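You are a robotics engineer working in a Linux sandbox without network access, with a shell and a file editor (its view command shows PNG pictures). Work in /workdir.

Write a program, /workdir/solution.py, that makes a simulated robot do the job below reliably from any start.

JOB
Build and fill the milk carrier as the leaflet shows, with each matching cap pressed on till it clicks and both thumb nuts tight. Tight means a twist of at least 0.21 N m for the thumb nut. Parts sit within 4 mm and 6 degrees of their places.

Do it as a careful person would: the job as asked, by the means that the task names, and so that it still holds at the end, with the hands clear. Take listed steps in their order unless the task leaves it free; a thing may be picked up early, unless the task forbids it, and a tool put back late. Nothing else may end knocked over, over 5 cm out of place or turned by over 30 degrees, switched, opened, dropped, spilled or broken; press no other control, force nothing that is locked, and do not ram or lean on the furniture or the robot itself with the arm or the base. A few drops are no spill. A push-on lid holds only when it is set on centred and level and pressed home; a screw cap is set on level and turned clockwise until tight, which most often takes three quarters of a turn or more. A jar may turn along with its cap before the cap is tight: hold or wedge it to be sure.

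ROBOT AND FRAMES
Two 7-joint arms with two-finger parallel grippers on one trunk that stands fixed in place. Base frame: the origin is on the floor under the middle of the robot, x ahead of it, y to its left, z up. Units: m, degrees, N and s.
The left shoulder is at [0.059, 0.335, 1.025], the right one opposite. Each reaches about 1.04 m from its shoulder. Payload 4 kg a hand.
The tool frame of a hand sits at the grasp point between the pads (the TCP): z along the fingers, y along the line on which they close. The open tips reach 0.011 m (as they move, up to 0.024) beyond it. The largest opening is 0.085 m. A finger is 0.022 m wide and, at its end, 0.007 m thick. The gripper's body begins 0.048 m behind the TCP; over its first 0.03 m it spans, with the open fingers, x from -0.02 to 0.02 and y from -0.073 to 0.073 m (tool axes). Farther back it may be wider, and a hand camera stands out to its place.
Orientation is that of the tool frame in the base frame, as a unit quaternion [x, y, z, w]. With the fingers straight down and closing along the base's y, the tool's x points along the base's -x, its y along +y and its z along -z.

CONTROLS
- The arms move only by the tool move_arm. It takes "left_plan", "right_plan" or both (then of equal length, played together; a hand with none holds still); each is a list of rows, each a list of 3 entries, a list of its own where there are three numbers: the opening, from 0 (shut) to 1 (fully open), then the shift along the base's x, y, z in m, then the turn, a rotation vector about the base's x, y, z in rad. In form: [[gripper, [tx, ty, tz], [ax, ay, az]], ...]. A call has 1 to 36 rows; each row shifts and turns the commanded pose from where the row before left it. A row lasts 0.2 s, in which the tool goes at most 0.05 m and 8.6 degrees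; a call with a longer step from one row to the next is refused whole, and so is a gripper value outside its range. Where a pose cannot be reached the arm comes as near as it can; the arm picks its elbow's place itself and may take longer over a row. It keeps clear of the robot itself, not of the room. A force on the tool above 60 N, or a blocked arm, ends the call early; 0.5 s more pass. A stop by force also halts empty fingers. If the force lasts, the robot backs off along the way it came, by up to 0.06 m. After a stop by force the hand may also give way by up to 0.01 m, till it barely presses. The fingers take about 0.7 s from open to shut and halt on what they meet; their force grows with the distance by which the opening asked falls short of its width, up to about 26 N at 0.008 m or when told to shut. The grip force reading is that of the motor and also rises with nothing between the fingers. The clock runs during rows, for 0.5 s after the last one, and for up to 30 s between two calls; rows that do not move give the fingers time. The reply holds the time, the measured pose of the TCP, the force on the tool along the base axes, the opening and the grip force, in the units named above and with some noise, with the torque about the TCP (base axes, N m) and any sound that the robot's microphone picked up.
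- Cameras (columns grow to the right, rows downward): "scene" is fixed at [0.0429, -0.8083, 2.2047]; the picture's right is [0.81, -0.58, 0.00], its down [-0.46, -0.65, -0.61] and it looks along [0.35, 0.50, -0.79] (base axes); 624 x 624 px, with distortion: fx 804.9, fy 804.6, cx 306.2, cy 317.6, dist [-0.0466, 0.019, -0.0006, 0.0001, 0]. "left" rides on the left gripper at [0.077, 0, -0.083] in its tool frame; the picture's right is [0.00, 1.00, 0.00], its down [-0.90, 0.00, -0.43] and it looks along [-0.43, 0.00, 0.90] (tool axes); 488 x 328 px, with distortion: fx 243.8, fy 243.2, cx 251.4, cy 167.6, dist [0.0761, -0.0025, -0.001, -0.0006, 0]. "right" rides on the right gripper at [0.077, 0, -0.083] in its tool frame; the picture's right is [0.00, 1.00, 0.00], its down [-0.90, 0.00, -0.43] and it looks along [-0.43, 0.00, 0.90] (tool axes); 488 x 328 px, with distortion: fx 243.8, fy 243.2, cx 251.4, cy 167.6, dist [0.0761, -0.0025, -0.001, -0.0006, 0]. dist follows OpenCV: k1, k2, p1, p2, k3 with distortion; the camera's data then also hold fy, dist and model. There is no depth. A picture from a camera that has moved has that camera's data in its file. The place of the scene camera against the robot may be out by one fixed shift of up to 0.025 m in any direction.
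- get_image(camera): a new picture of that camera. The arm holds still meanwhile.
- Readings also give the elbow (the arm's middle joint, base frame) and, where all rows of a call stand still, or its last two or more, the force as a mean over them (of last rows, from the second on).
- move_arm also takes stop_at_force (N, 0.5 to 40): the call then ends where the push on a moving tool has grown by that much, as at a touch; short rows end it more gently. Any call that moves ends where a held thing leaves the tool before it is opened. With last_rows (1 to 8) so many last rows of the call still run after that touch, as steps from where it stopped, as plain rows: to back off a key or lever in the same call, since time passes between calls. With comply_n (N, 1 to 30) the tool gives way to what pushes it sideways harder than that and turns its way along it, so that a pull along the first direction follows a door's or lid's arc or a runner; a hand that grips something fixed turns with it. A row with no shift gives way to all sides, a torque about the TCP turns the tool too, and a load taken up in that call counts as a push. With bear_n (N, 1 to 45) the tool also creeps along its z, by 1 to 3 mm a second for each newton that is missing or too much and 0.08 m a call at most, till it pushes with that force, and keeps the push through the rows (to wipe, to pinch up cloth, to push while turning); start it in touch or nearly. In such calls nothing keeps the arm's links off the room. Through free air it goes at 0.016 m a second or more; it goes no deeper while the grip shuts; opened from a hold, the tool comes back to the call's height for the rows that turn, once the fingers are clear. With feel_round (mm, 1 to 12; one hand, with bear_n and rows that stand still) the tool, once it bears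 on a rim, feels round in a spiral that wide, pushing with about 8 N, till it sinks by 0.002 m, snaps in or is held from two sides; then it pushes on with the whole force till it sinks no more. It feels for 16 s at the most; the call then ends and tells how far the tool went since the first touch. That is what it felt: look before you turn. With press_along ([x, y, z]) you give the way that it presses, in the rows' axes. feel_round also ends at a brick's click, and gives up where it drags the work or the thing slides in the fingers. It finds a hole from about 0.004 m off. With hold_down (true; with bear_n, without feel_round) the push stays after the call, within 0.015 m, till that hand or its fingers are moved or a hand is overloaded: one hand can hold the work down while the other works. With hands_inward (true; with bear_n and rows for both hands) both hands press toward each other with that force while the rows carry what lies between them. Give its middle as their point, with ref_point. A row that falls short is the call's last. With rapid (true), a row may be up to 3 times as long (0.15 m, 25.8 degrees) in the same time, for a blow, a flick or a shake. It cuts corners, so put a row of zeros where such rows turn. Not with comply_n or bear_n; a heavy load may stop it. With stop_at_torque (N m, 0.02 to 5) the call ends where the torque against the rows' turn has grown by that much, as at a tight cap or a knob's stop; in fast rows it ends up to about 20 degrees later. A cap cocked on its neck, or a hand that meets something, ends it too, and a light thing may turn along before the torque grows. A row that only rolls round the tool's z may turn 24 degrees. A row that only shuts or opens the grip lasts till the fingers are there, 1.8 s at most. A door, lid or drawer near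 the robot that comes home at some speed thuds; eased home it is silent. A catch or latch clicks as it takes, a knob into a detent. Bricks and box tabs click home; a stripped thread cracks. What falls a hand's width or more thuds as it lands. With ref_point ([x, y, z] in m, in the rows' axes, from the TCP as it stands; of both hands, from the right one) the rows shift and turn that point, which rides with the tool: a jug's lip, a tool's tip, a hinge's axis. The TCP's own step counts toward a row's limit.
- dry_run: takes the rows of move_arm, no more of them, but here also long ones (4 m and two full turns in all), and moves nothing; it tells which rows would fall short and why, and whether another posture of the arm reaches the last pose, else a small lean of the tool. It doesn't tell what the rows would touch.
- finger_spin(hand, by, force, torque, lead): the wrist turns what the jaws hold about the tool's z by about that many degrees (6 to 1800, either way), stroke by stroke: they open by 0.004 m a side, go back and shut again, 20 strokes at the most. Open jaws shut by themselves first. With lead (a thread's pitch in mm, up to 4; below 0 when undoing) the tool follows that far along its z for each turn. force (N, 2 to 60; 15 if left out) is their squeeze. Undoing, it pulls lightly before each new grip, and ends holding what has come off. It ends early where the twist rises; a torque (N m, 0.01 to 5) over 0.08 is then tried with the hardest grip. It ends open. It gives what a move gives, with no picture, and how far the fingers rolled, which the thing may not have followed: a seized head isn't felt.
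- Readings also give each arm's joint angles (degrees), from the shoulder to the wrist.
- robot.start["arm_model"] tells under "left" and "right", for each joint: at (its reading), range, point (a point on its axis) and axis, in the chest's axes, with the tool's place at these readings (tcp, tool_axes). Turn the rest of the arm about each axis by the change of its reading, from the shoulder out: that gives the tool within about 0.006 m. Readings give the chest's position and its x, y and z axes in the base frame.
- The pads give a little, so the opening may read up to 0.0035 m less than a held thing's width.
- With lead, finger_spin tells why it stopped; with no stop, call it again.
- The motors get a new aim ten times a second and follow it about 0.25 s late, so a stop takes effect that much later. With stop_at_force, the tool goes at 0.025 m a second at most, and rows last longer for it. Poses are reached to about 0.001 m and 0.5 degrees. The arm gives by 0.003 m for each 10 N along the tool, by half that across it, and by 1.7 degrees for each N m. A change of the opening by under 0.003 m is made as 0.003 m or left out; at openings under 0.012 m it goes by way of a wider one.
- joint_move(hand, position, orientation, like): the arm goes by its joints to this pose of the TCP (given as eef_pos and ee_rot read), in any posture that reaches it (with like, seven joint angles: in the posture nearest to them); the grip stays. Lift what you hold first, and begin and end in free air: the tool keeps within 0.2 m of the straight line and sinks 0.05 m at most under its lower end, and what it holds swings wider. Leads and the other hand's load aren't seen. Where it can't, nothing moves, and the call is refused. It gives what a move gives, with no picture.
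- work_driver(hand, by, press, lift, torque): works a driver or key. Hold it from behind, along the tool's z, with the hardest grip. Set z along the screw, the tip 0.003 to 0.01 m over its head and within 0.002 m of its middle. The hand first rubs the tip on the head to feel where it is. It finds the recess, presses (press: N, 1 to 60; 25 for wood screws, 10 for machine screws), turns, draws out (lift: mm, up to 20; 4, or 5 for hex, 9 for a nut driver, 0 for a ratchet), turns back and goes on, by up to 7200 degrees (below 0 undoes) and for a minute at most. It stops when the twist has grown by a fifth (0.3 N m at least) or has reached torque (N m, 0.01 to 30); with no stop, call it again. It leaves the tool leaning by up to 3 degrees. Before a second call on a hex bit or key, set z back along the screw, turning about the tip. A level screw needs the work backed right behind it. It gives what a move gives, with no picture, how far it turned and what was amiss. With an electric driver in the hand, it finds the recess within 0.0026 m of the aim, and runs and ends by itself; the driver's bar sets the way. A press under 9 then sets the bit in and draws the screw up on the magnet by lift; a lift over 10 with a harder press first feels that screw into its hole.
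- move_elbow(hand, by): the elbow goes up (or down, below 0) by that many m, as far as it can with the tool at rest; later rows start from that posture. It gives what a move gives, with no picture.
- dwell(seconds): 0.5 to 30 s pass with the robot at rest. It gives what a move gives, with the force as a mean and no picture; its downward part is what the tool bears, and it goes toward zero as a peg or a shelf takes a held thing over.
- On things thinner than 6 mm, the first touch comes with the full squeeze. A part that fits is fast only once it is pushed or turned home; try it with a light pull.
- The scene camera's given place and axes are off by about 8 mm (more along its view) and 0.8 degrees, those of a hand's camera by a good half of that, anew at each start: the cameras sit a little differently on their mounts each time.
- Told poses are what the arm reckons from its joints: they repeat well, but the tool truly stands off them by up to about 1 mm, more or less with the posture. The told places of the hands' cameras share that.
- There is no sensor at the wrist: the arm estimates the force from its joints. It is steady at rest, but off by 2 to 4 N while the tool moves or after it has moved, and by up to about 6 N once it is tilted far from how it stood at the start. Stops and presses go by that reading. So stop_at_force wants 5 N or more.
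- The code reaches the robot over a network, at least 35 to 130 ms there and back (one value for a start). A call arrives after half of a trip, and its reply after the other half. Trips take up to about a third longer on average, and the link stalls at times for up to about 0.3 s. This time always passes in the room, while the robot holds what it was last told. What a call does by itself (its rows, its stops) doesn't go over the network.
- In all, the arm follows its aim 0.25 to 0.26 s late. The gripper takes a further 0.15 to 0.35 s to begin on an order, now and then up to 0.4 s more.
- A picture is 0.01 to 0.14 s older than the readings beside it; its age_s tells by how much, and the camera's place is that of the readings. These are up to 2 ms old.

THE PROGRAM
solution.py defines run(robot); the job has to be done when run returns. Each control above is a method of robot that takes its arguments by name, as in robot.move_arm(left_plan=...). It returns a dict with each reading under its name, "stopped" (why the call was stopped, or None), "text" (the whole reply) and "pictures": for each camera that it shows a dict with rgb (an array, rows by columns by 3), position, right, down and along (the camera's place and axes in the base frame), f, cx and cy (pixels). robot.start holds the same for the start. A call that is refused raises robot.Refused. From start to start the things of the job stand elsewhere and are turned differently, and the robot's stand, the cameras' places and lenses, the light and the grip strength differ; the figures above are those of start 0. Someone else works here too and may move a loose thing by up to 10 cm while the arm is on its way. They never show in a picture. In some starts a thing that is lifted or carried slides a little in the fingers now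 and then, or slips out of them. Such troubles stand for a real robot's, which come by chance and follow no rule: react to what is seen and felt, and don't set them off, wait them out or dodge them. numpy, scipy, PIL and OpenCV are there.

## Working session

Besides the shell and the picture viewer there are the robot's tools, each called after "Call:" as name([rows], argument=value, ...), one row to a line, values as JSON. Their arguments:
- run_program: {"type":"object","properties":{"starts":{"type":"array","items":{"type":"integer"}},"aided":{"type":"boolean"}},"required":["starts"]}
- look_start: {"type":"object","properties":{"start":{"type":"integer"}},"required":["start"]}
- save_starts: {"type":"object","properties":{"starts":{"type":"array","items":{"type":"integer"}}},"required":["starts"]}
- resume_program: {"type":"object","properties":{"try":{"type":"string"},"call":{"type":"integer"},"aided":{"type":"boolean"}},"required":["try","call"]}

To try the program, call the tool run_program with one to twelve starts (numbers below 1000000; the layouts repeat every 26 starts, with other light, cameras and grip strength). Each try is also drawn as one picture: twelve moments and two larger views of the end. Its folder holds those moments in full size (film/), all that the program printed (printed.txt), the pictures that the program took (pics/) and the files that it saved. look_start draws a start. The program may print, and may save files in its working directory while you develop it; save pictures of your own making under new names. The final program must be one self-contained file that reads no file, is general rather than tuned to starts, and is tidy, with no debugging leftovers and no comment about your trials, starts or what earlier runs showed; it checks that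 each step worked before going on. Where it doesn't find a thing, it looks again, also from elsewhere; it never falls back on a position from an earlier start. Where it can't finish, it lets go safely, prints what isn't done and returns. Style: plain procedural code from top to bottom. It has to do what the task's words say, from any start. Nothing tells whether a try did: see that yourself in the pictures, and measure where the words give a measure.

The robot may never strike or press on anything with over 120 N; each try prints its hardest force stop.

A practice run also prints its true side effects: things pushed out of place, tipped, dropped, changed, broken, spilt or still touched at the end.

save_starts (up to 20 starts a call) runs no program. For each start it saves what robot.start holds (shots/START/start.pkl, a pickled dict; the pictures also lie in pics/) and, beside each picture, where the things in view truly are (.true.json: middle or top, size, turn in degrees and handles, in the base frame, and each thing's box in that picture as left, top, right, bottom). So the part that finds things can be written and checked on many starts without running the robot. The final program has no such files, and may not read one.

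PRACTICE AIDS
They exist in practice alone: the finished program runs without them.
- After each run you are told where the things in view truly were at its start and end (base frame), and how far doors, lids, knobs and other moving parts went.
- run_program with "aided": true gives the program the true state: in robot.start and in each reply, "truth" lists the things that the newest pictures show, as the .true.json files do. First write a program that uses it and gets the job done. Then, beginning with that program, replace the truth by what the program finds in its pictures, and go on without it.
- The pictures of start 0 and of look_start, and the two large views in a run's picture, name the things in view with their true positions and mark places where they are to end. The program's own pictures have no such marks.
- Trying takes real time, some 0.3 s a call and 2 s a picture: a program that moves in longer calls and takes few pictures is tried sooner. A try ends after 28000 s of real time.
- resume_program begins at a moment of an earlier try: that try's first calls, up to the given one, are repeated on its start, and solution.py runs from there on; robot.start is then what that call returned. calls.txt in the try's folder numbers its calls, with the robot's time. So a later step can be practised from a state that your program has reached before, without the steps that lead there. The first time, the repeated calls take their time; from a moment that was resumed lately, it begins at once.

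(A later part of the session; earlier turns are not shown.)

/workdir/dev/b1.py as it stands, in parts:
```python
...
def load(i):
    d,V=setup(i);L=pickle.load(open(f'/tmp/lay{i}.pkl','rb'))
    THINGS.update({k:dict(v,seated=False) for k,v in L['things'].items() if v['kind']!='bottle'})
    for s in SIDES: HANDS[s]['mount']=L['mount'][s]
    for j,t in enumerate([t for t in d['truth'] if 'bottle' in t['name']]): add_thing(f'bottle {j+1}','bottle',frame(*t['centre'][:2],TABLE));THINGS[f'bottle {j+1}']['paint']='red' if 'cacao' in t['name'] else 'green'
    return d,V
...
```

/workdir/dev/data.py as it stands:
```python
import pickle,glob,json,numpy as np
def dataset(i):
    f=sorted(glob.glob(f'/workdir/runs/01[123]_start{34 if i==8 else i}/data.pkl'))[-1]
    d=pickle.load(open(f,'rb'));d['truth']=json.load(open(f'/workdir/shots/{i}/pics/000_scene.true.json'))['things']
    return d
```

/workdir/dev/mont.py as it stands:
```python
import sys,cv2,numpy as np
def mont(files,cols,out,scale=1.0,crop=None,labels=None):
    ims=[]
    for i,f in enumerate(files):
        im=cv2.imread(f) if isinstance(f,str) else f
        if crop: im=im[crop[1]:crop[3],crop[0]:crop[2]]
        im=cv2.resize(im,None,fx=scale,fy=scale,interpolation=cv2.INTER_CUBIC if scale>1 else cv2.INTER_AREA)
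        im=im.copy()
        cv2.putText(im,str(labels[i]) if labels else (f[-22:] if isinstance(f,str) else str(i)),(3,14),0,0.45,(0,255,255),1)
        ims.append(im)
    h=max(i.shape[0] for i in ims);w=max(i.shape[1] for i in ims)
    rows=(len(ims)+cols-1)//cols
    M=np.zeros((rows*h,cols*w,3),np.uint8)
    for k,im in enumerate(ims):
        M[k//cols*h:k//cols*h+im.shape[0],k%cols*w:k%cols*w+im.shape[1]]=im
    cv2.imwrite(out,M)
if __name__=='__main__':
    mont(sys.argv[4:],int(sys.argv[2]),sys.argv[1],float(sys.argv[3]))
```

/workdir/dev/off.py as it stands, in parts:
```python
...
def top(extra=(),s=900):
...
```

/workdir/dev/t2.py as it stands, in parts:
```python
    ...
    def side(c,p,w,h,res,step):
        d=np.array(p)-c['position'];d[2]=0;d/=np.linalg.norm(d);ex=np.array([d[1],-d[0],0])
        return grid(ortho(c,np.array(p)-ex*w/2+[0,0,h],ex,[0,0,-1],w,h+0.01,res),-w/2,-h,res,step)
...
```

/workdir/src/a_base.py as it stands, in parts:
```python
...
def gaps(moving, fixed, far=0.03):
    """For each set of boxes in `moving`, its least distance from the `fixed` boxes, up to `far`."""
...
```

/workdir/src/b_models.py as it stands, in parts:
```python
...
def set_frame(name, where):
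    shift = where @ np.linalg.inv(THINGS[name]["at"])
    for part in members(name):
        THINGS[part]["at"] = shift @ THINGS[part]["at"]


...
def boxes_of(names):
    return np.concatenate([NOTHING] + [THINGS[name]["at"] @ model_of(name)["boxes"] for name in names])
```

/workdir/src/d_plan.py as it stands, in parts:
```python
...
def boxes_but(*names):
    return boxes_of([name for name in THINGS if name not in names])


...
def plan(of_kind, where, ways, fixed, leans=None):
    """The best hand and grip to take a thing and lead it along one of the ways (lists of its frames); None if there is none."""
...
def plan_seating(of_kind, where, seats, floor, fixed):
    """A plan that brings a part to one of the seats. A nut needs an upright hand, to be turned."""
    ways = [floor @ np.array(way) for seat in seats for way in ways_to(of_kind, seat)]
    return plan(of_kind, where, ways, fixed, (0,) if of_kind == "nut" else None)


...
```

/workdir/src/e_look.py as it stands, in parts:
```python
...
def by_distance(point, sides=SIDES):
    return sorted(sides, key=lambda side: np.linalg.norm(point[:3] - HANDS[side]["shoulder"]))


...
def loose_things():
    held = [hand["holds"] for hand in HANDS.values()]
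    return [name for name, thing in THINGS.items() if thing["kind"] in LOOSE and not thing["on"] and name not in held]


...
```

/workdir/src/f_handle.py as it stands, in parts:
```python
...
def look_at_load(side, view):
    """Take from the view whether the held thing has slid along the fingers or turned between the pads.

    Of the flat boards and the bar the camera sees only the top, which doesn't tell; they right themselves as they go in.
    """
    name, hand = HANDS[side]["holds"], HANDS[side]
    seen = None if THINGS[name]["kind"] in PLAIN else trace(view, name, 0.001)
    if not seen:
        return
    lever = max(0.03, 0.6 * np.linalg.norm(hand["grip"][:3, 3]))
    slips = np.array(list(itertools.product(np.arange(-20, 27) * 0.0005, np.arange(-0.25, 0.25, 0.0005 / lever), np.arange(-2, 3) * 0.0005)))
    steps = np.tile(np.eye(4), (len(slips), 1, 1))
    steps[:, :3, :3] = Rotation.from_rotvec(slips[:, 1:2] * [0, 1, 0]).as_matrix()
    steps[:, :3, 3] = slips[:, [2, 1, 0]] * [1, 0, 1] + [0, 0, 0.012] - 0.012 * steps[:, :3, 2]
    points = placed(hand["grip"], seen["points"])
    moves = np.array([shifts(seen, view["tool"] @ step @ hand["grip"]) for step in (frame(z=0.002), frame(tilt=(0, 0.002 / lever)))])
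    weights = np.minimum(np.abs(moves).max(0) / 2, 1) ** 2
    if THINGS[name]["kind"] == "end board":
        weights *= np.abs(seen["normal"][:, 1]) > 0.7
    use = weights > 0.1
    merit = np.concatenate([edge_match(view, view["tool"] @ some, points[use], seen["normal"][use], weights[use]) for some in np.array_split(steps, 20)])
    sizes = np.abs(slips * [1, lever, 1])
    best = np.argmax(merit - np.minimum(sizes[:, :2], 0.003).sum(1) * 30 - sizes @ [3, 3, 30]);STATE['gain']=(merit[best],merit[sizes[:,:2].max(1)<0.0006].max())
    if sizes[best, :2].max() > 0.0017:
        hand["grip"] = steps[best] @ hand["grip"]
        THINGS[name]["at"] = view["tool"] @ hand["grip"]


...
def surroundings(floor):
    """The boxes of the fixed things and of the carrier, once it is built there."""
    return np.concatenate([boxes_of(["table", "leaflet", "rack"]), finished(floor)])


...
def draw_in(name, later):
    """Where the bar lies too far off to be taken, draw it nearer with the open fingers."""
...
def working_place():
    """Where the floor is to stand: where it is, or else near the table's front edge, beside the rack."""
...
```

```bash
cd /workdir && cat src/g_build.py solution.py dev/head.py dev/hooks.py
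```

```text
# ---------------------------------------------------------------- building

TAPS = [(0, 0), (0, 0.8), (0, -0.8), (1.3, 0), (-1.3, 0), (0, 1.6), (0, -1.6), (1.3, 0.8), (-1.3, -0.8), (1.3, -0.8), (-1.3, 0.8),
        (2.6, 0), (-2.6, 0), (0, 2.4), (0, -2.4)]


def held_at(side):
    return THINGS[HANDS[side]["holds"]]["at"]


def steer(side, where):
    """Bring the held part to this frame, going by the arm's readings."""
    for _ in range(4):
        now = held_at(side)
        shift, turn = where[:3, 3] - now[:3, 3], apart(now, where)[1]
        if np.linalg.norm(shift * [1, 1, 0.3]) < 0.00045 and turn < 0.45 * DEG:
            return
        aim, step = HANDS[side]["aim"], where @ np.linalg.inv(now) if turn > 0.3 * DEG else frame(*shift)
        share = 1.0 if np.linalg.norm(shift) > 0.002 else 0.6
        if move(side, aim + share * (aim_at(side, step @ frame_of(aim)) - aim), step=0.004, turn=3 * DEG, stop_at_force=8):
            return


def line_up(side, base, where):
    """Hold the part at this frame on the base, going by what the camera sees of both."""
    views = [snap(side)]
    look_at_load(side, views[0])
    if not locate(base, views):
        raise Trouble(f"the {THINGS[base]['kind']} is not where it was")
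    steer(side, THINGS[base]["at"] @ where)


def height_over(side, seat):
    return held_at(side)[2, 3] - seat[2, 3]


def lower(side, seat, height, force=8):
    """Lower the held part to this height over its seat. Returns the height that it came to."""
    move(side, HANDS[side]["aim"] - UP * (height_over(side, seat) - height), step=0.004, rest=1, stop_at_force=force)
    check_held(side)
    return height_over(side, seat)


def tap_in(side, seat, goal, slack):
    """Lower the held part to a height over its seat, and feel for the way by light taps where it catches."""
    caught, tap = lower(side, seat, goal - 0.001), 0
    while caught > goal + slack:
        if tap == len(TAPS):
            return False
        move(side, HANDS[side]["aim"] + 0.003 * UP, step=0.003)
        steer(side, seat @ frame(*np.array(TAPS[tap]) / 1000, caught + 0.002))
        height = lower(side, seat, goal - 0.001, 8 if tap else 14)
        caught, tap = (height, 0) if height < caught - 0.0025 else (caught, tap + 1)
    return True


def push_home(side, seat):
    if not tap_in(side, seat, 0.0, 0.006 if THINGS[HANDS[side]["holds"]]["kind"] in ("end board", "nut") else 0.012):
        return False
    lower(side, seat, -0.012, 10)
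    return True


def clicked():
    return "snap" in str(STATE["reply"].get("heard"))


def press_on(side, seat):
    """Set the held cap on its bottle and press it. Returns whether it clicked."""
    lower(side, seat, -0.004)
    if not clicked():
        lower(side, seat, -0.02, 35)
    return clicked()


def spin(side, name, degrees, torque):
    """Turn the nut between the fingers. Returns whether the twist rose to the torque."""
    HANDS[side].update(holds=None, opening=0.042)
    reply = take_reply(STATE["robot"].finger_spin(hand=side, by=degrees, force=15, torque=torque, lead=1.0))
    HANDS[side]["aim"] = read_pose(side)
    height = (np.linalg.inv(THINGS["floor"]["at"]) @ THINGS[name]["at"])[2, 3]
    THINGS[name]["at"] = frame(z=-min(reply["fingers rolled"] / 360000, height - 0.176)) @ THINGS[name]["at"]
    return "torque asked" in str(reply["stopped"])


def tighten(name):
    """Run a started nut down and make it tight."""
    where = THINGS[name]["at"]
    chosen = plan("nut", where, [[where]], boxes_but(name, "floor"), (0,))
    side = chosen["side"]
    travel(side, pose_of(side, backed(where @ chosen["grip"], HOVER)), 0.042)
    locate("floor", [snap(side)])
    move(side, aim_at(side, THINGS[name]["at"] @ chosen["grip"] @ frame(z=-0.001)), step=0.005, rest=1, stop_at_force=8)
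    tight = any(spin(side, name, 1080, 0.3) for _ in range(3))
    let_go(side, "nut")
    snap(side)
    return tight


def insert(side, base, way):
    """Lead the held part along its way on the base and make it fast. Returns whether it got there."""
    of_kind = THINGS[HANDS[side]["holds"]]["kind"]
    travel(side, holding_at(side, THINGS[base]["at"] @ way[0]))
    line_up(side, base, way[0])
    for where in way[1:-1]:
        move(side, holding_at(side, THINGS[base]["at"] @ where), step=0.004, turn=4 * DEG, stop_at_force=8)
        line_up(side, base, where)
    if of_kind == "short divider":
        if not tap_in(side, THINGS[base]["at"] @ way[-1], 0.04, 0.01):
            return False
        line_up(side, base, way[-1] @ frame(z=0.039))
    return (press_on if of_kind == "cap" else push_home)(side, THINGS[base]["at"] @ way[-1])


def seat_part(of_kind, seat, paint=None, base="floor"):
    """Bring a part of this kind, and of this colour, to its seat on the base."""
    for _ in range(8):
        names = [name for name, thing in THINGS.items() if thing["kind"] == of_kind and thing["on"] != "floor" and thing.get("paint") == paint]
        where = THINGS[base]["at"]
        options = [(plan_seating(of_kind, THINGS[name]["at"], [seat], where, boxes_but(name)), name) for name in names]
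        chosen, name = max(options, key=lambda option: option[0]["merit"] if option[0] else -np.inf)
        if not chosen:
            if of_kind not in LOOSE:
                break
            if of_kind == "bar" and not plan(of_kind, THINGS[name]["at"], [[THINGS[name]["at"]]], boxes_but(name)):
                draw_in(name, boxes_but(name))
            else:
                set_aside(name, THINGS["floor"]["at"])
        elif take(name, chosen):
            side, way = chosen["side"], np.linalg.inv(where) @ chosen["way"]
            if not insert(side, base, way):
                break
            THINGS[name].update(on="floor", at=THINGS[base]["at"] @ way[-1])
            if of_kind == "nut":
                spin(side, name, 1440, 0.08)
            let_go(side, of_kind)
            views = [snap(side)]
            locate("floor", views)
            locate(name, views)
            return name
    raise Trouble(f"the {of_kind} could not be seated")


def steps():
    for of_kind in ("end board", "long divider", "side board", "short divider", "block"):
        for seat in SEATS[of_kind]:
            yield of_kind, seat
    for x, y, paint in BOTTLE_SEATS:
        yield "bottle", frame(x, y), paint
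    for name in [name for name, thing in THINGS.items() if thing["kind"] == "bottle"]:
        yield "cap", frame(z=0.128), THINGS[name]["paint"], name
    for of_kind in ("bar", "nut"):
        for seat in SEATS[of_kind]:
            yield of_kind, seat


def build():
    for step in itertools.islice(steps(), len(members("floor")) - 1, None):
        seat_part(*step)
    first, second = sorted((name for name in THINGS if name.startswith("nut")), key=lambda name: -apart(tool("left"), THINGS[name]["at"])[0])
    for name in (second, first, second):
        log("TIGHT", name, tighten(name))
exec(open('/workdir/dev/head.py').read())
def run(robot):
    robot=Spy(robot);begin(robot)
    if robot.start.get('clock',0)>1:
        restore(robot,open('/workdir/dev/resume.txt').read().strip());guarded(build)
    else:
        guarded(survey) and (checkpoint_here('survey') or guarded(make_room)) and (checkpoint_here('room') or guarded(build))
    print(CALLS,PICS,round(time.process_time()),CPU)
import glob
for _f in sorted(glob.glob('/workdir/src/*.py'))+['/workdir/dev/hooks.py']: exec(compile(open(_f).read(),_f,'exec'))
# development hooks, exec'd after src in the same namespace
import time,pickle,os,sys,traceback
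np.set_printoptions(precision=4,suppress=True,linewidth=200)
LOG=open('log.txt','w',buffering=1)
CALLS=[0];PICS=[0];VIEWS=[]
def log(*a): print(f"[{CALLS[0]} t{STATE['reply'].get('clock',0):.0f} p{PICS[0]}]",*a,file=LOG)
def r3(x,n=1): return np.round(np.asarray(x,float),n).tolist()
def fr(f): return f"{r3(f[:3,3]*1000)} rot{r3(Rotation.from_matrix(f[:3,:3]).as_rotvec()/DEG)}"
class Spy:
    def __init__(s,r): s._r=r;s.start=r.start;s.Refused=r.Refused
    def __getattr__(s,n):
        f=getattr(s._r,n)
        def g(**k):
            t=time.time();rep=f(**k);CALLS[0]+=1
            if n=='get_image': PICS[0]+=1
            else:
                opts={a:b for a,b in k.items() if 'plan' not in a};sides=[h for h in SIDES if h+'_plan' in k or k.get('hand')==h]
                extra={a:b for a,b in rep.items() if not a.startswith(('left','right','chest')) and a not in('text','pictures','truth','clock','stopped')}
                for h in sides:
                    w=''
                    if 'table' in THINGS: w=f"wall {-placed(np.linalg.inv(THINGS['table']['at']),rep[h+'_elbow'])[1]:.2f}"
                    print(f"   [{CALLS[0]} t{rep['clock']:.0f}] {n} {h} {len(k.get(h+'_plan',[]))} {opts} pos{r3(np.array(rep[h+'_eef_pos'])*1000)} F{r3(rep[h+'_ft_force'])} op{rep[h+'_opening']*1000:.1f} j7 {rep[h+'_joint angles'][6]} ez{rep[h+'_elbow'][2]:.2f} {w} {(rep['stopped'] or '')[:75]} {({a:b for a,b in extra.items() if not a.startswith('stopped')}) or ''}",file=LOG)
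            if 'truth' in rep: STATE['truth']=rep['truth']
            return rep
        return g
def overlay(v,names=None,z=2):
    im=cv2.resize(np.clip(v['image'][:,:,::-1]*1.2,0,255).astype(np.uint8),None,fx=z,fy=z,interpolation=cv2.INTER_CUBIC)
    for n in names or THINGS:
        s=trace(v,n,0.001)
        if not s: continue
        pl,w=peaks(s,np.zeros(len(s['pixels'])),1.5)
        for p,a,b in zip(s['pixels'],pl,w):
            cv2.circle(im,tuple((((p+.5)*z-.5)*16).astype(int).tolist()),14,(0,255,0) if b>.3 and abs(a)<.8 else (255,0,255),-1,cv2.LINE_AA,4)
    return im
def state(full=False):
    import copy
    return copy.deepcopy({'things':THINGS,'hands':HANDS,'state':{k:v for k,v in STATE.items() if k not in('robot','reply') and (full or k!='survey')},'calls':CALLS[0],'pics':PICS[0]})
def checkpoint(tag=''):
    os.makedirs('ck',exist_ok=True);pickle.dump(state(True),open(f'ck/{CALLS[0]}.pkl','wb'));log('CHECKPOINT',CALLS[0],tag)
def restore(robot,path):
    c=pickle.load(open(path,'rb'));STATE.clear();STATE.update(c['state'],robot=robot,reply=robot.start);THINGS.clear();THINGS.update(c['things']);HANDS.update(c['hands']);CALLS[0]=c['calls'];PICS[0]=c['pics']
_snap=snap
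def snap(camera):
    v=_snap(camera);v['n']=PICS[0];os.makedirs('v',exist_ok=True)
    pickle.dump((dict(v,image=v['image'].astype(np.uint8)),state()),open(f"v/{PICS[0]}.pkl",'wb'));return v
def wrap(name,before=None,after=None):
    if name not in globals(): return
    f=globals()[name]
    def g(*a,**k):
        c=before(*a,**k) if before else None;t=time.process_time()
        r=f(*a,**k)
        if after: after(r,c,time.process_time()-t,*a,**k)
        return r
    globals()[name]=g
def _al(r,c,t,name,views,span,*a,**k):
    if a and len(a[0])==1: return
    if name!='trial' and len(views)<3 and STATE.get('ceiling')==CRUISE: log('align',name,[v.get('n') for v in views],span,'share %.2f'%r[0],'sig',r3(r[1]*1000,2),'d',fr(np.linalg.inv(c)@THINGS[name]['at']))
wrap('align',lambda name,*a,**k:THINGS[name]['at'].copy(),_al)
wrap('search',None,lambda r,c,t,k,n,*a,**kw:log('search',k,n,[r3(w[:2,3]*1000,0) for w in r],'%.1fs'%t))
wrap('plan',None,lambda r,c,t,n,*a,**kw:CPU.update(plan=CPU.get('plan',0)+t))
CPU={}
wrap('take',lambda n,r:log('TAKE',n,r['side'],round(r['merit']*1000,1),'grip',fr(r['grip']),'to',fr(r['way'][-1])),lambda r,*a:log('took',r))
wrap('set_aside',lambda n,*a,**k:log('SET ASIDE',n),lambda *a,**k:checkpoint_here('aside'))
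wrap('find_again',lambda n,*a:log('FIND AGAIN',n))
wrap('shift_floor',lambda g:log('SLIDE',fr(g)))
wrap('route',None,lambda r,c,t,*a:log('route %.1fs'%t) if t>1.5 else 0)
wrap('calibrate',None,lambda r,c,t,*a:log('mounts',[r3(HANDS[s]['mount']*1000) for s in SIDES]))
def truth_errors():
    out=[]
    for t in STATE.get('truth',STATE['robot'].start.get('truth',[])):
        for key,k in (('floor','floor'),('end b','end board'),('side b','side board'),('long','long divider'),('short','short divider'),('block','block'),('bottle','bottle'),('bar','bar'),('nut','nut')):
            if key in t['name']:
                c=[(placed(T['at'],[0,0.003 if k=='end board' else 0,0])[:2]-t['centre'][:2])*1000 for T in THINGS.values() if T['kind']==k]
                out.append(round(float(min(np.linalg.norm(c,axis=1))),1) if c else None)
    return out

def checkpoint_here(tag=''):
    take_reply(STATE['robot'].dwell(seconds=0.5));checkpoint(tag)
def guarded(f,*a):
    try: f(*a);return True
    except Exception: print(traceback.format_exc()[-200:]);log(traceback.format_exc())
wrap('seat_part',lambda k,s,*a:log('SEAT',k,fr(s)),lambda r,c,t,k,*a:checkpoint_here('seated '+k))
wrap('lower',None,lambda r,c,t,side,seat,*a:log('part',fr(np.linalg.inv(seat)@held_at(side))))
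wrap('steer',None,lambda r,c,t,side,w:log('steered',fr(np.linalg.inv(w)@held_at(side))))

def _ll(r,c,t,side,view):
    d=np.linalg.inv(c)@HANDS[side]['grip']
    if np.abs(d-np.eye(4)).max()>1e-6: log('SLID',HANDS[side]['holds'],fr(d))
wrap('look_at_load',lambda side,v:HANDS[side]['grip'].copy(),_ll)
```

```bash
cd /workdir && cat dev/e15.py dev/e11.py dev/b1.py dev/off.py dev/slid.py dev/lg.sh dev/show.py
```

```text
import sys;runs=sys.argv[2:];kinds=sys.argv[1].split(',');exec(open('/workdir/dev/slid.py').read().split("if __name__")[0])
rows=[];rng=np.random.default_rng(0);t0=time.time();cnt=0
for run in runs:
    last=None
    for n,v,name in held_views(run):
        s=v['camera'];k=THINGS[name]['kind']
        if last!=(name,n-1): g0=HANDS[s]['grip'].copy()
        last=(name,n)
        if k in PLAIN or (kinds!=['all'] and k[:3] not in kinds): continue
        res=[]
        for sl,p in ((0,0),(rng.uniform(4,8)*rng.choice([-1,1]),0),(0,rng.uniform(4,9)*rng.choice([-1,1])),(rng.uniform(-6,6),rng.uniform(-7,7))):
            HANDS[s]['grip']=np.linalg.inv(frame(z=0.012+sl/1000)@frame(tilt=(0,p*DEG))@frame(z=-0.012))@g0
            THINGS[name]['at']=v['tool']@HANDS[s]['grip'];look_at_load(s,v);cnt+=1
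            d=np.linalg.inv(g0)@HANDS[s]['grip'];e=g0[:3,:3]@d[:3,3]*1000;pp=(HANDS[s]['grip']@np.linalg.inv(g0))[0,2]/DEG
            res.append(f"({e[0]:.1f},{e[2]:.1f},{pp:.1f})" if max(abs(e).max(),abs(pp))>0.05 else 'ok');res[-1]+='%.2f/%.2f'%STATE['gain'] if len(res)<4 else ''
        rows.append((k,f"{run[-2:]}/{n} "+' '.join(res)))
[print(k[:5],t.replace(".0,",",").replace("-0,","0,")) for k,t in sorted(rows,key=lambda r:r[0])]
print((time.time()-t0)/cnt)
from b1 import *
r3=lambda x,n=1:np.round(np.asarray(x,float),n).tolist()
GRIPS['bar']=(0.017,0.004,0.003,np.arange(-0.08,0.081,0.02),LEANS,0.012)
for i in range(26):
    d,V=load(i)
    STATE['sides']=SIDES
    bar=[n for n in THINGS if THINGS[n]['kind']=='bar'][0];w=THINGS[bar]['at']
    T=np.linalg.inv(THINGS['table']['at']);loc=T@w
    fixed=boxes_of(['table','leaflet','rack'])
    res=None
    for s in (0,4,8,12,16):
        p=plan('bar',w,[[w]],fixed,slants=(s,-s) if s else (0,))
        if p: res=(s,p['side'],r3(p['grip'][0,3]*1000,0),round(p['merit']*1000));break
    print(i,r3(loc[:2,3],2),round(wrapped(yaw_of(loc),np.pi)/DEG),'d',[round(np.linalg.norm(w[:2,3]-HANDS[h]['shoulder'][:2]),2) for h in SIDES],'leaf',round(gaps(boxes_of([bar])[None],boxes_of(['leaflet']),0.3)[0],3),'floor',round(gaps(boxes_of([bar])[None],boxes_of(['floor'])[:1],0.3)[0],3),res)
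exec(open('/workdir/dev/vis.py').read())
def load(i):
    d,V=setup(i);L=pickle.load(open(f'/tmp/lay{i}.pkl','rb'))
    THINGS.update({k:dict(v,seated=False) for k,v in L['things'].items() if v['kind']!='bottle'})
    for s in SIDES: HANDS[s]['mount']=L['mount'][s]
    for j,t in enumerate([t for t in d['truth'] if 'bottle' in t['name']]): add_thing(f'bottle {j+1}','bottle',frame(*t['centre'][:2],TABLE));THINGS[f'bottle {j+1}']['paint']='red' if 'cacao' in t['name'] else 'green'
    return d,V
if __name__=='__main__':
    d,V=load(int(sys.argv[1]));S=[v for v in V if v['tag']=='survey']
    v=S[-1]
    mont([overlay(v,z=3),cv2.resize(cmap(v),None,fx=1.5,fy=1.5,interpolation=cv2.INTER_NEAREST)],1,'/tmp/m.png',1)
import sys,os;sys.path.insert(0,'/workdir/dev');os.chdir('/tmp')
exec(open('/workdir/dev/head.py').read())
from mont import mont
class R0: start={}
def ck(run,n): restore(R0,f'/workdir/runs/{run}/ck/{n}.pkl')
def loadv(run,n):
    v,c=pickle.load(open(f'/workdir/runs/{run}/v/{n}.pkl','rb'));v['image']=v['image'].astype(np.float32);THINGS.clear();THINGS.update(c['things']);HANDS.update(c['hands']);STATE.update(c['state']);STATE['reply']={};return v
def top(extra=(),s=900):
    T=np.linalg.inv(THINGS['table']['at']);im=np.full((int(.62*s),int(1.2*s),3),60,np.uint8)
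    def draw(B,col):
        for b in B:
            c=(T@b@np.array(list(itertools.product((-1,1),(-1,1),(-1,1),(1,)))).T).T
            cv2.polylines(im,[cv2.convexHull(np.c_[-c[:,1]*s+20,(.6-c[:,0])*s].astype(np.int32))],True,col,1)
    for n,t in THINGS.items(): draw(boxes_of([n])[:4] if t['kind'] in LOOSE else boxes_of([n]),{'red':(0,0,255),'green':(0,255,0)}.get(t.get('paint'),(255,255,255)))
    for B,col in extra: draw(B,col)
    return im
def fix_old():
    for t in THINGS.values(): t.setdefault('on','floor' if t.get('seated') else None)
_lv=loadv
def loadv(run,n): v=_lv(run,n);fix_old();return v
_ck=ck
def ck(run,n): _ck(run,n);fix_old()
# slid.py RUN... : true offset of held things from the model (tool-ish axes: along camera side, closing, up), per view
import sys;args=sys.argv[1:];exec(open('/workdir/dev/off.py').read())
KEY={'end board':'end b','side board':'side b','long divider':'long','short divider':'short','block':'block','bottle':'bottle','bar':'bar','nut':'nut','cap':'cap','floor':'floor'}
CEN={'end board':[0,0.003,0.077],'side board':[0,0,0.035],'long divider':[0,0,0.03],'short divider':[0,0,0.03],'block':[0,0,0.052],'bottle':[0,0,0.07],'bar':[0,0,0.008],'nut':[0,0,0.008],'cap':[0,0,0.0075]}
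def true_off(name,v):
    k=THINGS[name]['kind'];c=placed(THINGS[name]['at'],CEN[k])
    ts=[t for t in STATE.get('truth',[]) if KEY[k] in t['name']]
    if not ts: return None
    t=min(ts,key=lambda t:np.linalg.norm(t['centre']-c));d=t['centre']-c
    if np.linalg.norm(d)>0.04: return None
    y=v['tool'][:3,1];x=np.cross([0,0,1],y)*np.sign(np.cross([0,0,1],y)@v['tool'][:3,0])
    return np.array([d@x,d@y,d[2]])*1000,t['tilt']
def held_views(run):
    ns=sorted(int(f[:-4]) for f in os.listdir(f'/workdir/runs/{run}/v'))
    for n in ns:
        v=loadv(run,n)
        if v['camera'] in SIDES and HANDS[v['camera']]['holds']: yield n,v,HANDS[v['camera']]['holds']
if __name__=='__main__':
  for run in args:
    out=[];last=None;g0=None
    for n,v,name in held_views(run):
        s=v['camera']
        if last!=(name,n-1): g0=HANDS[s]['grip'].copy()
        last=(name,n)
        THINGS[name]['at']=v['tool']@g0;o=true_off(name,v)
        if o is not None: out.append(f"{n}:{name[:5]} {r3(o[0],0)}{' T'+str(o[1]) if o[1] else ''}".replace('.0','').replace('-0,','0,').replace('-0]',' 0]').replace(', ',','))
    print(run,'; '.join(out))
#!/bin/bash
# lg.sh RUN FROM TO [all]: compact log between calls
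f=/workdir/runs/$1/log.txt
awk -v a=$2 -v b=$3 '{n=$1; gsub(/[^0-9]/,"",n); if ($0 ~ /^ *\[[0-9]+ t/) cur=n+0} cur>=a && cur<=b' $f | { if [ -z "$4" ]; then grep -v "^   \[" ; else cat; fi; } | sed 's/move_arm //; s/stop_at_force/saf/; s/ez1.*wall ...../ /; s/(.* hand): the force.*//; s/sig \[[^]]*\] //; s/, /,/g; s/-0\.0\b/0/g; s/\.0\b//g' | cut -c1-170
# python show.py RUN z cols n1 n2 ... : overlays of stored views, each with the state stored at the next picture where the thing didn't move
import sys,os;run=os.path.abspath(sys.argv[1]);os.chdir('/tmp');sys.path.insert(0,'/workdir/dev')
exec(open('/workdir/dev/head.py').read())
from mont import mont
def loadv(n,run=run):
    v,c=pickle.load(open(f'{run}/v/{n}.pkl','rb'));v['image']=v['image'].astype(np.float32);THINGS.clear();THINGS.update(c['things']);HANDS.update(c['hands']);STATE.update(c['state']);STATE['reply']={};return v
if __name__=='__main__':
    z=float(sys.argv[2]);ns=sys.argv[4:]
    mont([overlay(loadv(int(n)),z=z) for n in ns],int(sys.argv[3]),'/tmp/m.png',1,labels=ns)
In -45 layouts left arm reaches floor only at full stretch (paths between must be reach-checked).
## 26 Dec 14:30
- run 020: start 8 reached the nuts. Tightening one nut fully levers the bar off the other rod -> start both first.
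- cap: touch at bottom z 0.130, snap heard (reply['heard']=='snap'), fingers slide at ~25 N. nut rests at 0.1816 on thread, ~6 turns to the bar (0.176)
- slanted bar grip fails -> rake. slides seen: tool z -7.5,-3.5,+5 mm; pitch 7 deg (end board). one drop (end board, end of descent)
```

```bash
cd /workdir && export OMP_NUM_THREADS=1 && python - <<'E'
import re
p='src/f_handle.py';s=open(p).read()
s=s.replace(""";STATE['gain']=(merit[best],merit[sizes[:,:2].max(1)<0.0006].max())
    if sizes[best, :2].max() > 0.0017:""","""
    if sizes[best, :2].max() > 0.0017 and merit[best] > merit[sizes[:, :2].max(1) < 0.0006].max() + 0.16:""")
open(p,'w').write(s)
p='dev/e15.py';s=open(p).read()
s=s.replace(""";res[-1]+='%.2f/%.2f'%STATE['gain'] if len(res)<4 else ''""","")
open(p,'w').write(s)
p='dev/b1.py';s=open(p).read()
s=s.replace("dict(v,seated=False)","dict(v,on='rack' if any(k==r[0] for r in RACK) else None)")
open(p,'w').write(s)
E
cat dev/vis.py | head -40; ls /tmp/lay*.pkl | wc -l; python dev/e15.py all 020_start0 020_start8 020_start15 | awk '{printf "%s | ", $0} END {print ""}' | cut -c1-6000
```

```text
import sys,time,glob,pickle;sys.path.insert(0,'/workdir/dev')
for f in sorted(glob.glob('/workdir/src/*.py')): exec(compile(open(f).read(),f,'exec'))
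from data import dataset
from mont import mont
np.set_printoptions(precision=4,suppress=True,linewidth=170)
def setup(i):
    d=dataset(i)
    class R: start=d['start']
    begin(R);V=[]
    for c in d['shots']:
        h=c['cam']
        if h!='scene': STATE['reply']={h+'_eef_pos':c['tcp'],h+'_ee_rot':c['quat'],h+'_opening':c['opening']}
        v=make_view(h,c);v['tag']=c['tag'];V.append(v)
    STATE['reply']=d['start']
    for h in SIDES: STATE[h+' grey']=table_grey([v for v in V if v['camera']==h])
    return d,V
PAL={'grey':(110,110,110),'white':(255,255,255),'wood':(90,150,210),'brown':(40,60,130),'red':(0,0,255),'green':(0,255,0),'olive':(60,120,60),'blue':(255,80,0),'yellow':(0,255,255),'cream':(200,255,255)}
def cmap(v):
    m=colour_map(v);o=np.zeros(m.shape+(3,),np.uint8)
    for k in ['white','grey','cream','brown','wood','olive','green','red','blue','yellow']: o[m&colours(k)>0]=PAL[k]
    return o
def overlay(v,names=None,z=2,crop=None):
    im=cv2.resize(np.clip(v['image'][:,:,::-1]*1.3,0,255).astype(np.uint8),None,fx=z,fy=z,interpolation=cv2.INTER_CUBIC)
    for n in names or THINGS:
        s=trace(v,n,0.001)
        if not s: continue
        pl,w=peaks(s,np.zeros(len(s['pixels'])),1.5)
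        for p,a,b in zip(s['pixels'],pl,w):
            cv2.circle(im,tuple((((p+.5)*z-.5)*16).astype(int).tolist()),14,(0,255,0) if b>.3 and abs(a)<.8 else (255,0,255),-1,cv2.LINE_AA,4)
    return im if crop is None else im[crop[1]*z:crop[3]*z,crop[0]*z:crop[2]*z]
26
block t0/64 ok (-0.2,0.3,0.2) (0.3,0,0.2) (0.1,-0.7,-0.2) | block t0/68 ok (0.5,-0.8,0.0) (0.4,0,0.2) (0.1,-0.2,0.1) | block t8/48 ok (0.2,-0.6,-0.2) (0.1,-0.5,-0.2) (0.4,-0.1,0.3) | block t8/52 ok (0,-0.2,0.0) (2.7,-1.1,1.8) (4.2,-2.5,2.4) | bottl t0/71 ok (0.4,0,0.4) (1,-0.8,0.4) (0.8,-0.9,0.4) | bottl t0/74 ok (0.6,0.1,0.3) (0.7,0.1,0.3) (0.7,0,0.3) | bottl t0/77 ok (0.3,-0.7,0.3) (0.8,-0.2,0.6) (0.1,-0.6,0.3) | bottl t0/80 ok (0.3,-0.6,0.1) (0.4,-0.5,0.2) (0.5,-0.7,0.2) | bottl t8/55 ok (0.7,-0.4,0.1) (0.5,-0.5,0.0) (0.8,-0.1,0.3) | bottl t8/58 ok (0.2,-1.1,-0.4) (0.2,-0.5,-0.1) (0.1,-1.2,-0.4) | bottl t8/61 ok (0.3,-1.1,-0.1) (1,-1,0.2) (0.9,-0.7,0.2) | bottl t8/64 ok (-0.3,-0.1,-0.1) (0.1,-1,-0.2) (0.6,-1,0.0) | bottl 15/16 ok (1.3,1.5,0.9) (17.7,9.4,8.5) (-2.1,-2.1,-1.1) | cap t0/18 (-1,-3.5,-0.0) (-0.5,-4,-0.0) (-0.6,-4,-0.6) (-1,-3.7,-1.5) | cap t0/84 ok (-0.6,0.4,-1.0) (1.1,0,4.4) (0.7,-0.9,2.8) | cap t0/88 ok (-0.6,0.3,-1.0) (-0.7,0.5,-0.8) (-0.8,0.6,-1.2) | cap t0/92 ok (0.2,-1,-1.9) (-1.7,-0.2,-6.2) (0.2,-1,-1.9) | cap t0/96 ok (0.6,-0.7,3.8) (-0.3,0,-1.3) (0.5,-0.9,3.4) | cap t8/68 ok (-0.1,-0.4,-1.0) (-0.6,0,-2.3) (0.8,-0.7,3.0) | cap t8/72 ok (0,0.2,-0.0) (-0.4,0,-1.4) (-0.2,0,-1.0) | cap t8/76 ok (-1.2,0.7,-1.9) (-0.9,0,-1.6) (-0.5,-0.3,-1.6) | cap t8/80 ok (-0.1,-0.1,-1.0) (-0.1,0,-0.5) (-1.3,0.9,-4.6) | end b t0/30 ok (-0.9,-2.7,-0.3) (21.7,-3.7,8.3) (19.5,4,7.2) | end b t0/31 ok (0,4.7,-0.0) (-2.6,1.7,-1.0) (-2.5,2.1,-0.9) | end b t0/34 ok (1.1,1,0.4) (1.6,0.8,0.6) (1.3,0.6,0.5) | end b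 t0/35 ok (0.8,1,0.3) (0.8,0.9,0.3) (0.9,0.7,0.4) | end b t8/14 ok (-1,-1.9,-0.4) (-1.1,0.1,-0.4) (0.1,-3.3,-0.4) | end b t8/15 ok (-0.9,-0.4,-0.4) (-0.8,0.1,-0.3) (0.6,4.5,0.6) | end b t8/18 (17,5.8,6.9) (16.6,5,6.7) (16.1,4.6,6.4) (16.7,5.4,6.8) | end b t8/19 (14,5.3,5.8) (13.9,4.4,5.4) (23.1,4.4,8.8) (14.3,5.8,6.1) | end b 15/19 ok (-0.2,-2.2,-0.3) (-4.2,-0.2,-1.2) (-4.6,0.2,-1.3) | end b 15/20 ok (1.9,5,1.1) (-1.7,0.2,-0.6) (-2.1,0,-0.8) | nut t0/22 ok (-0.6,0.3,-1.0) (-2.1,-0.2,-7.6) (-0.8,0.5,-1.3) | nut t8/88 ok (-0.5,0.5,-0.0) (0.2,0,0.6) (0.7,-1.9,3.2) | nut t8/89 ok (-0.4,0.7,1.0) (0.5,0,2.0) (0.4,0.1,2.3) | nut t8/90 ok (0.8,1,1.0) (1.7,-0.1,6.4) (0.1,1.8,0.9) | nut t8/91 ok (0.2,2.3,1.0) (1.7,0.5,2.6) (0.6,1.4,0.8) | nut t8/95 (-0.3,4.5,-1.0) (-0.2,4.6,-1.0) (-0.2,4.5,-0.8) (-0.5,4.8,-1.5) | nut t8/99 ok (0,-0.8,-0.0) (-2.2,-0.1,-8.8) (-0.4,-0.6,-2.5) | nut t8/100 ok (-1.2,-1.6,-13.2) (1.2,8.9,6.6) (-0.7,-2,-3.0) | 0.3224504664540291 | 
```

```bash
cd /workdir && export OMP_NUM_THREADS=1 && cat > dev/e17.py <<'E'
import sys
exec(open('/workdir/dev/b1.py').read().split("if __name__")[0])
r3=lambda x,n=1:np.round(np.asarray(x,float),n).tolist()
OUT=[]
def travel(side,goal,opening=None): HANDS[side]['aim']=goal;OUT.append(side[0])
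def snap(s): return None
def locate(n,v): return True
def move(side,*p,**k):
    if len(p)>2: OUT.append('rake %d lean %s'%(1000*np.linalg.norm((p[-2]-p[0])[:2]),r3([np.linalg.norm(q[4:])/DEG for q in (p[0],p[-2])],0)))
    HANDS[side]['aim']=p[-1]
for i in map(int,sys.argv[1:]) if sys.argv[1:] else range(26):
    d,V=load(i);OUT.clear();t=time.time()
    middle=THINGS['floor']['at'][:3,3]
    STATE["sides"] = [side for side in SIDES if np.linalg.norm(middle - HANDS[side]["shoulder"]) < 0.92] or by_distance(middle)[:1]
    goal=working_place();set_frame('floor',goal);floor=goal
    for n in loose_things():
        if gaps(boxes_of([n])[None],boxes_of(['floor']))[0]<0.012: del THINGS[n];OUT.append('del '+n)
    later = np.concatenate([surroundings(floor), [floor @ box(-0.055, 0.055, -0.07, 0.07, 0, 0.145)]])
    if 'bar 1' in THINGS:
        draw_in('bar 1',later)
        w=THINGS['bar 1']['at']
        p=plan_seating('bar',w,SEATS['bar'],floor,later);q=plan('bar',w,[[w]],boxes_but('bar 1'))
        print(i,OUT,'seat',p and round(p['merit']*1000),'take',q and round(q['merit']*1000),'%.0fs'%(time.time()-t))
    else: print(i,OUT)
E
python dev/e17.py
```

```text
0 ['del cap 4', 'del nut 2', 'l', 'rake 81 lean [30.0, 30.0]'] seat 16 take 12 7s
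1 ['del block 1', 'del cap 4', 'del nut 2', 'r', 'rake 64 lean [35.0, 20.0]', 'r', 'rake 6 lean [20.0, 20.0]', 'r', 'rake 6 lean [20.0, 20.0]', 'r', 'rake 6 lean [20.0, 20.0]'] seat None take None 6s
2 ['del nut 1', 'del nut 2', 'r', 'rake 109 lean [35.0, 20.0]'] seat 15 take 11 6s
3 ['del block 2', 'del cap 1', 'del nut 2', 'r', 'rake 94 lean [35.0, 20.0]'] seat 17 take 13 3s
4 ['del block 1', 'del nut 1', 'r', 'rake 95 lean [30.0, 30.0]'] seat 16 take 11 6s
5 ['del cap 1', 'del cap 3', 'r', 'rake 124 lean [40.0, 20.0]'] seat 15 take 12 5s
6 ['del block 1', 'del cap 1', 'del cap 3', 'del nut 1', 'l', 'rake 6 lean [25.0, 30.0]', 'l', 'rake 6 lean [25.0, 30.0]', 'l', 'rake 6 lean [25.0, 30.0]', 'l', 'rake 6 lean [25.0, 30.0]'] seat None take None 6s
7 ['del block 2', 'del cap 2', 'del nut 1', 'del nut 2', 'r', 'rake 124 lean [25.0, 10.0]'] seat 17 take 14 4s
8 [] seat 18 take 14 4s
9 ['del block 1', 'del cap 2', 'l', 'rake 94 lean [35.0, 20.0]'] seat 17 take 13 5s
10 ['del cap 2', 'del cap 4', 'r', 'rake 110 lean [30.0, 30.0]'] seat 17 take 13 6s
11 ['del block 2', 'del bottle 3', 'l', 'rake 79 lean [35.0, 20.0]'] seat 17 take 13 5s
12 [] seat 11 take 14 3s
13 ['del cap 1', 'del cap 3', 'del nut 2', 'r', 'rake 111 lean [30.0, 30.0]'] seat 15 take 12 6s
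14 ['del cap 2', 'r', 'rake 81 lean [30.0, 30.0]'] seat 17 take 13 4s
15 [] seat 19 take 14 2s
16 ['del block 1', 'r', 'rake 36 lean [20.0, 20.0]', 'r', 'rake 6 lean [15.0, 20.0]', 'r', 'rake 6 lean [15.0, 20.0]', 'r', 'rake 6 lean [15.0, 20.0]'] seat None take None 4s
17 ['del block 1', 'del cap 3', 'del nut 2', 'l', 'rake 65 lean [20.0, 20.0]'] seat 17 take 13 4s
18 ['del bottle 3', 'r', 'rake 35 lean [35.0, 30.0]', 'r', 'rake 7 lean [25.0, 40.0]', 'r', 'rake 7 lean [25.0, 40.0]', 'r', 'rake 7 lean [25.0, 40.0]'] seat None take None 4s
19 [] seat 18 take 14 4s
20 ['del cap 4', 'del nut 2', 'l', 'rake 79 lean [35.0, 20.0]'] seat 17 take 13 3s
21 ['del block 2', 'del nut 1', 'del nut 2', 'l', 'rake 109 lean [25.0, 10.0]'] seat 16 take 12 3s
22 [] seat 18 take 14 4s
23 [] seat 18 take 14 4s
24 ['del block 2', 'del cap 3', 'del nut 2', 'l', 'rake 95 lean [30.0, 30.0]'] seat 17 take 13 5s
25 [] seat 17 take 15 3s
```

```bash
cd /workdir && export OMP_NUM_THREADS=1 && cat > dev/e18.py <<'E'
import sys
exec(open('/workdir/dev/b1.py').read().split("if __name__")[0])
exec("def top"+open('/workdir/dev/off.py').read().split("def top")[1].split("def fix_old")[0])
ims=[]
for i in map(int,sys.argv[1:]):
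    d,V=load(i)
    middle=THINGS['floor']['at'][:3,3]
    STATE["sides"] = [side for side in SIDES if np.linalg.norm(middle - HANDS[side]["shoulder"]) < 0.92] or by_distance(middle)[:1]
    goal=working_place()
    ims.append(top([(goal@KINDS['floor']['boxes'],(0,255,255))],s=600))
mont(ims,2,'/tmp/m.png',1,labels=sys.argv[1:])
E
python dev/e18.py 1 6 16 18 0 5
```

```text
(no output)
```

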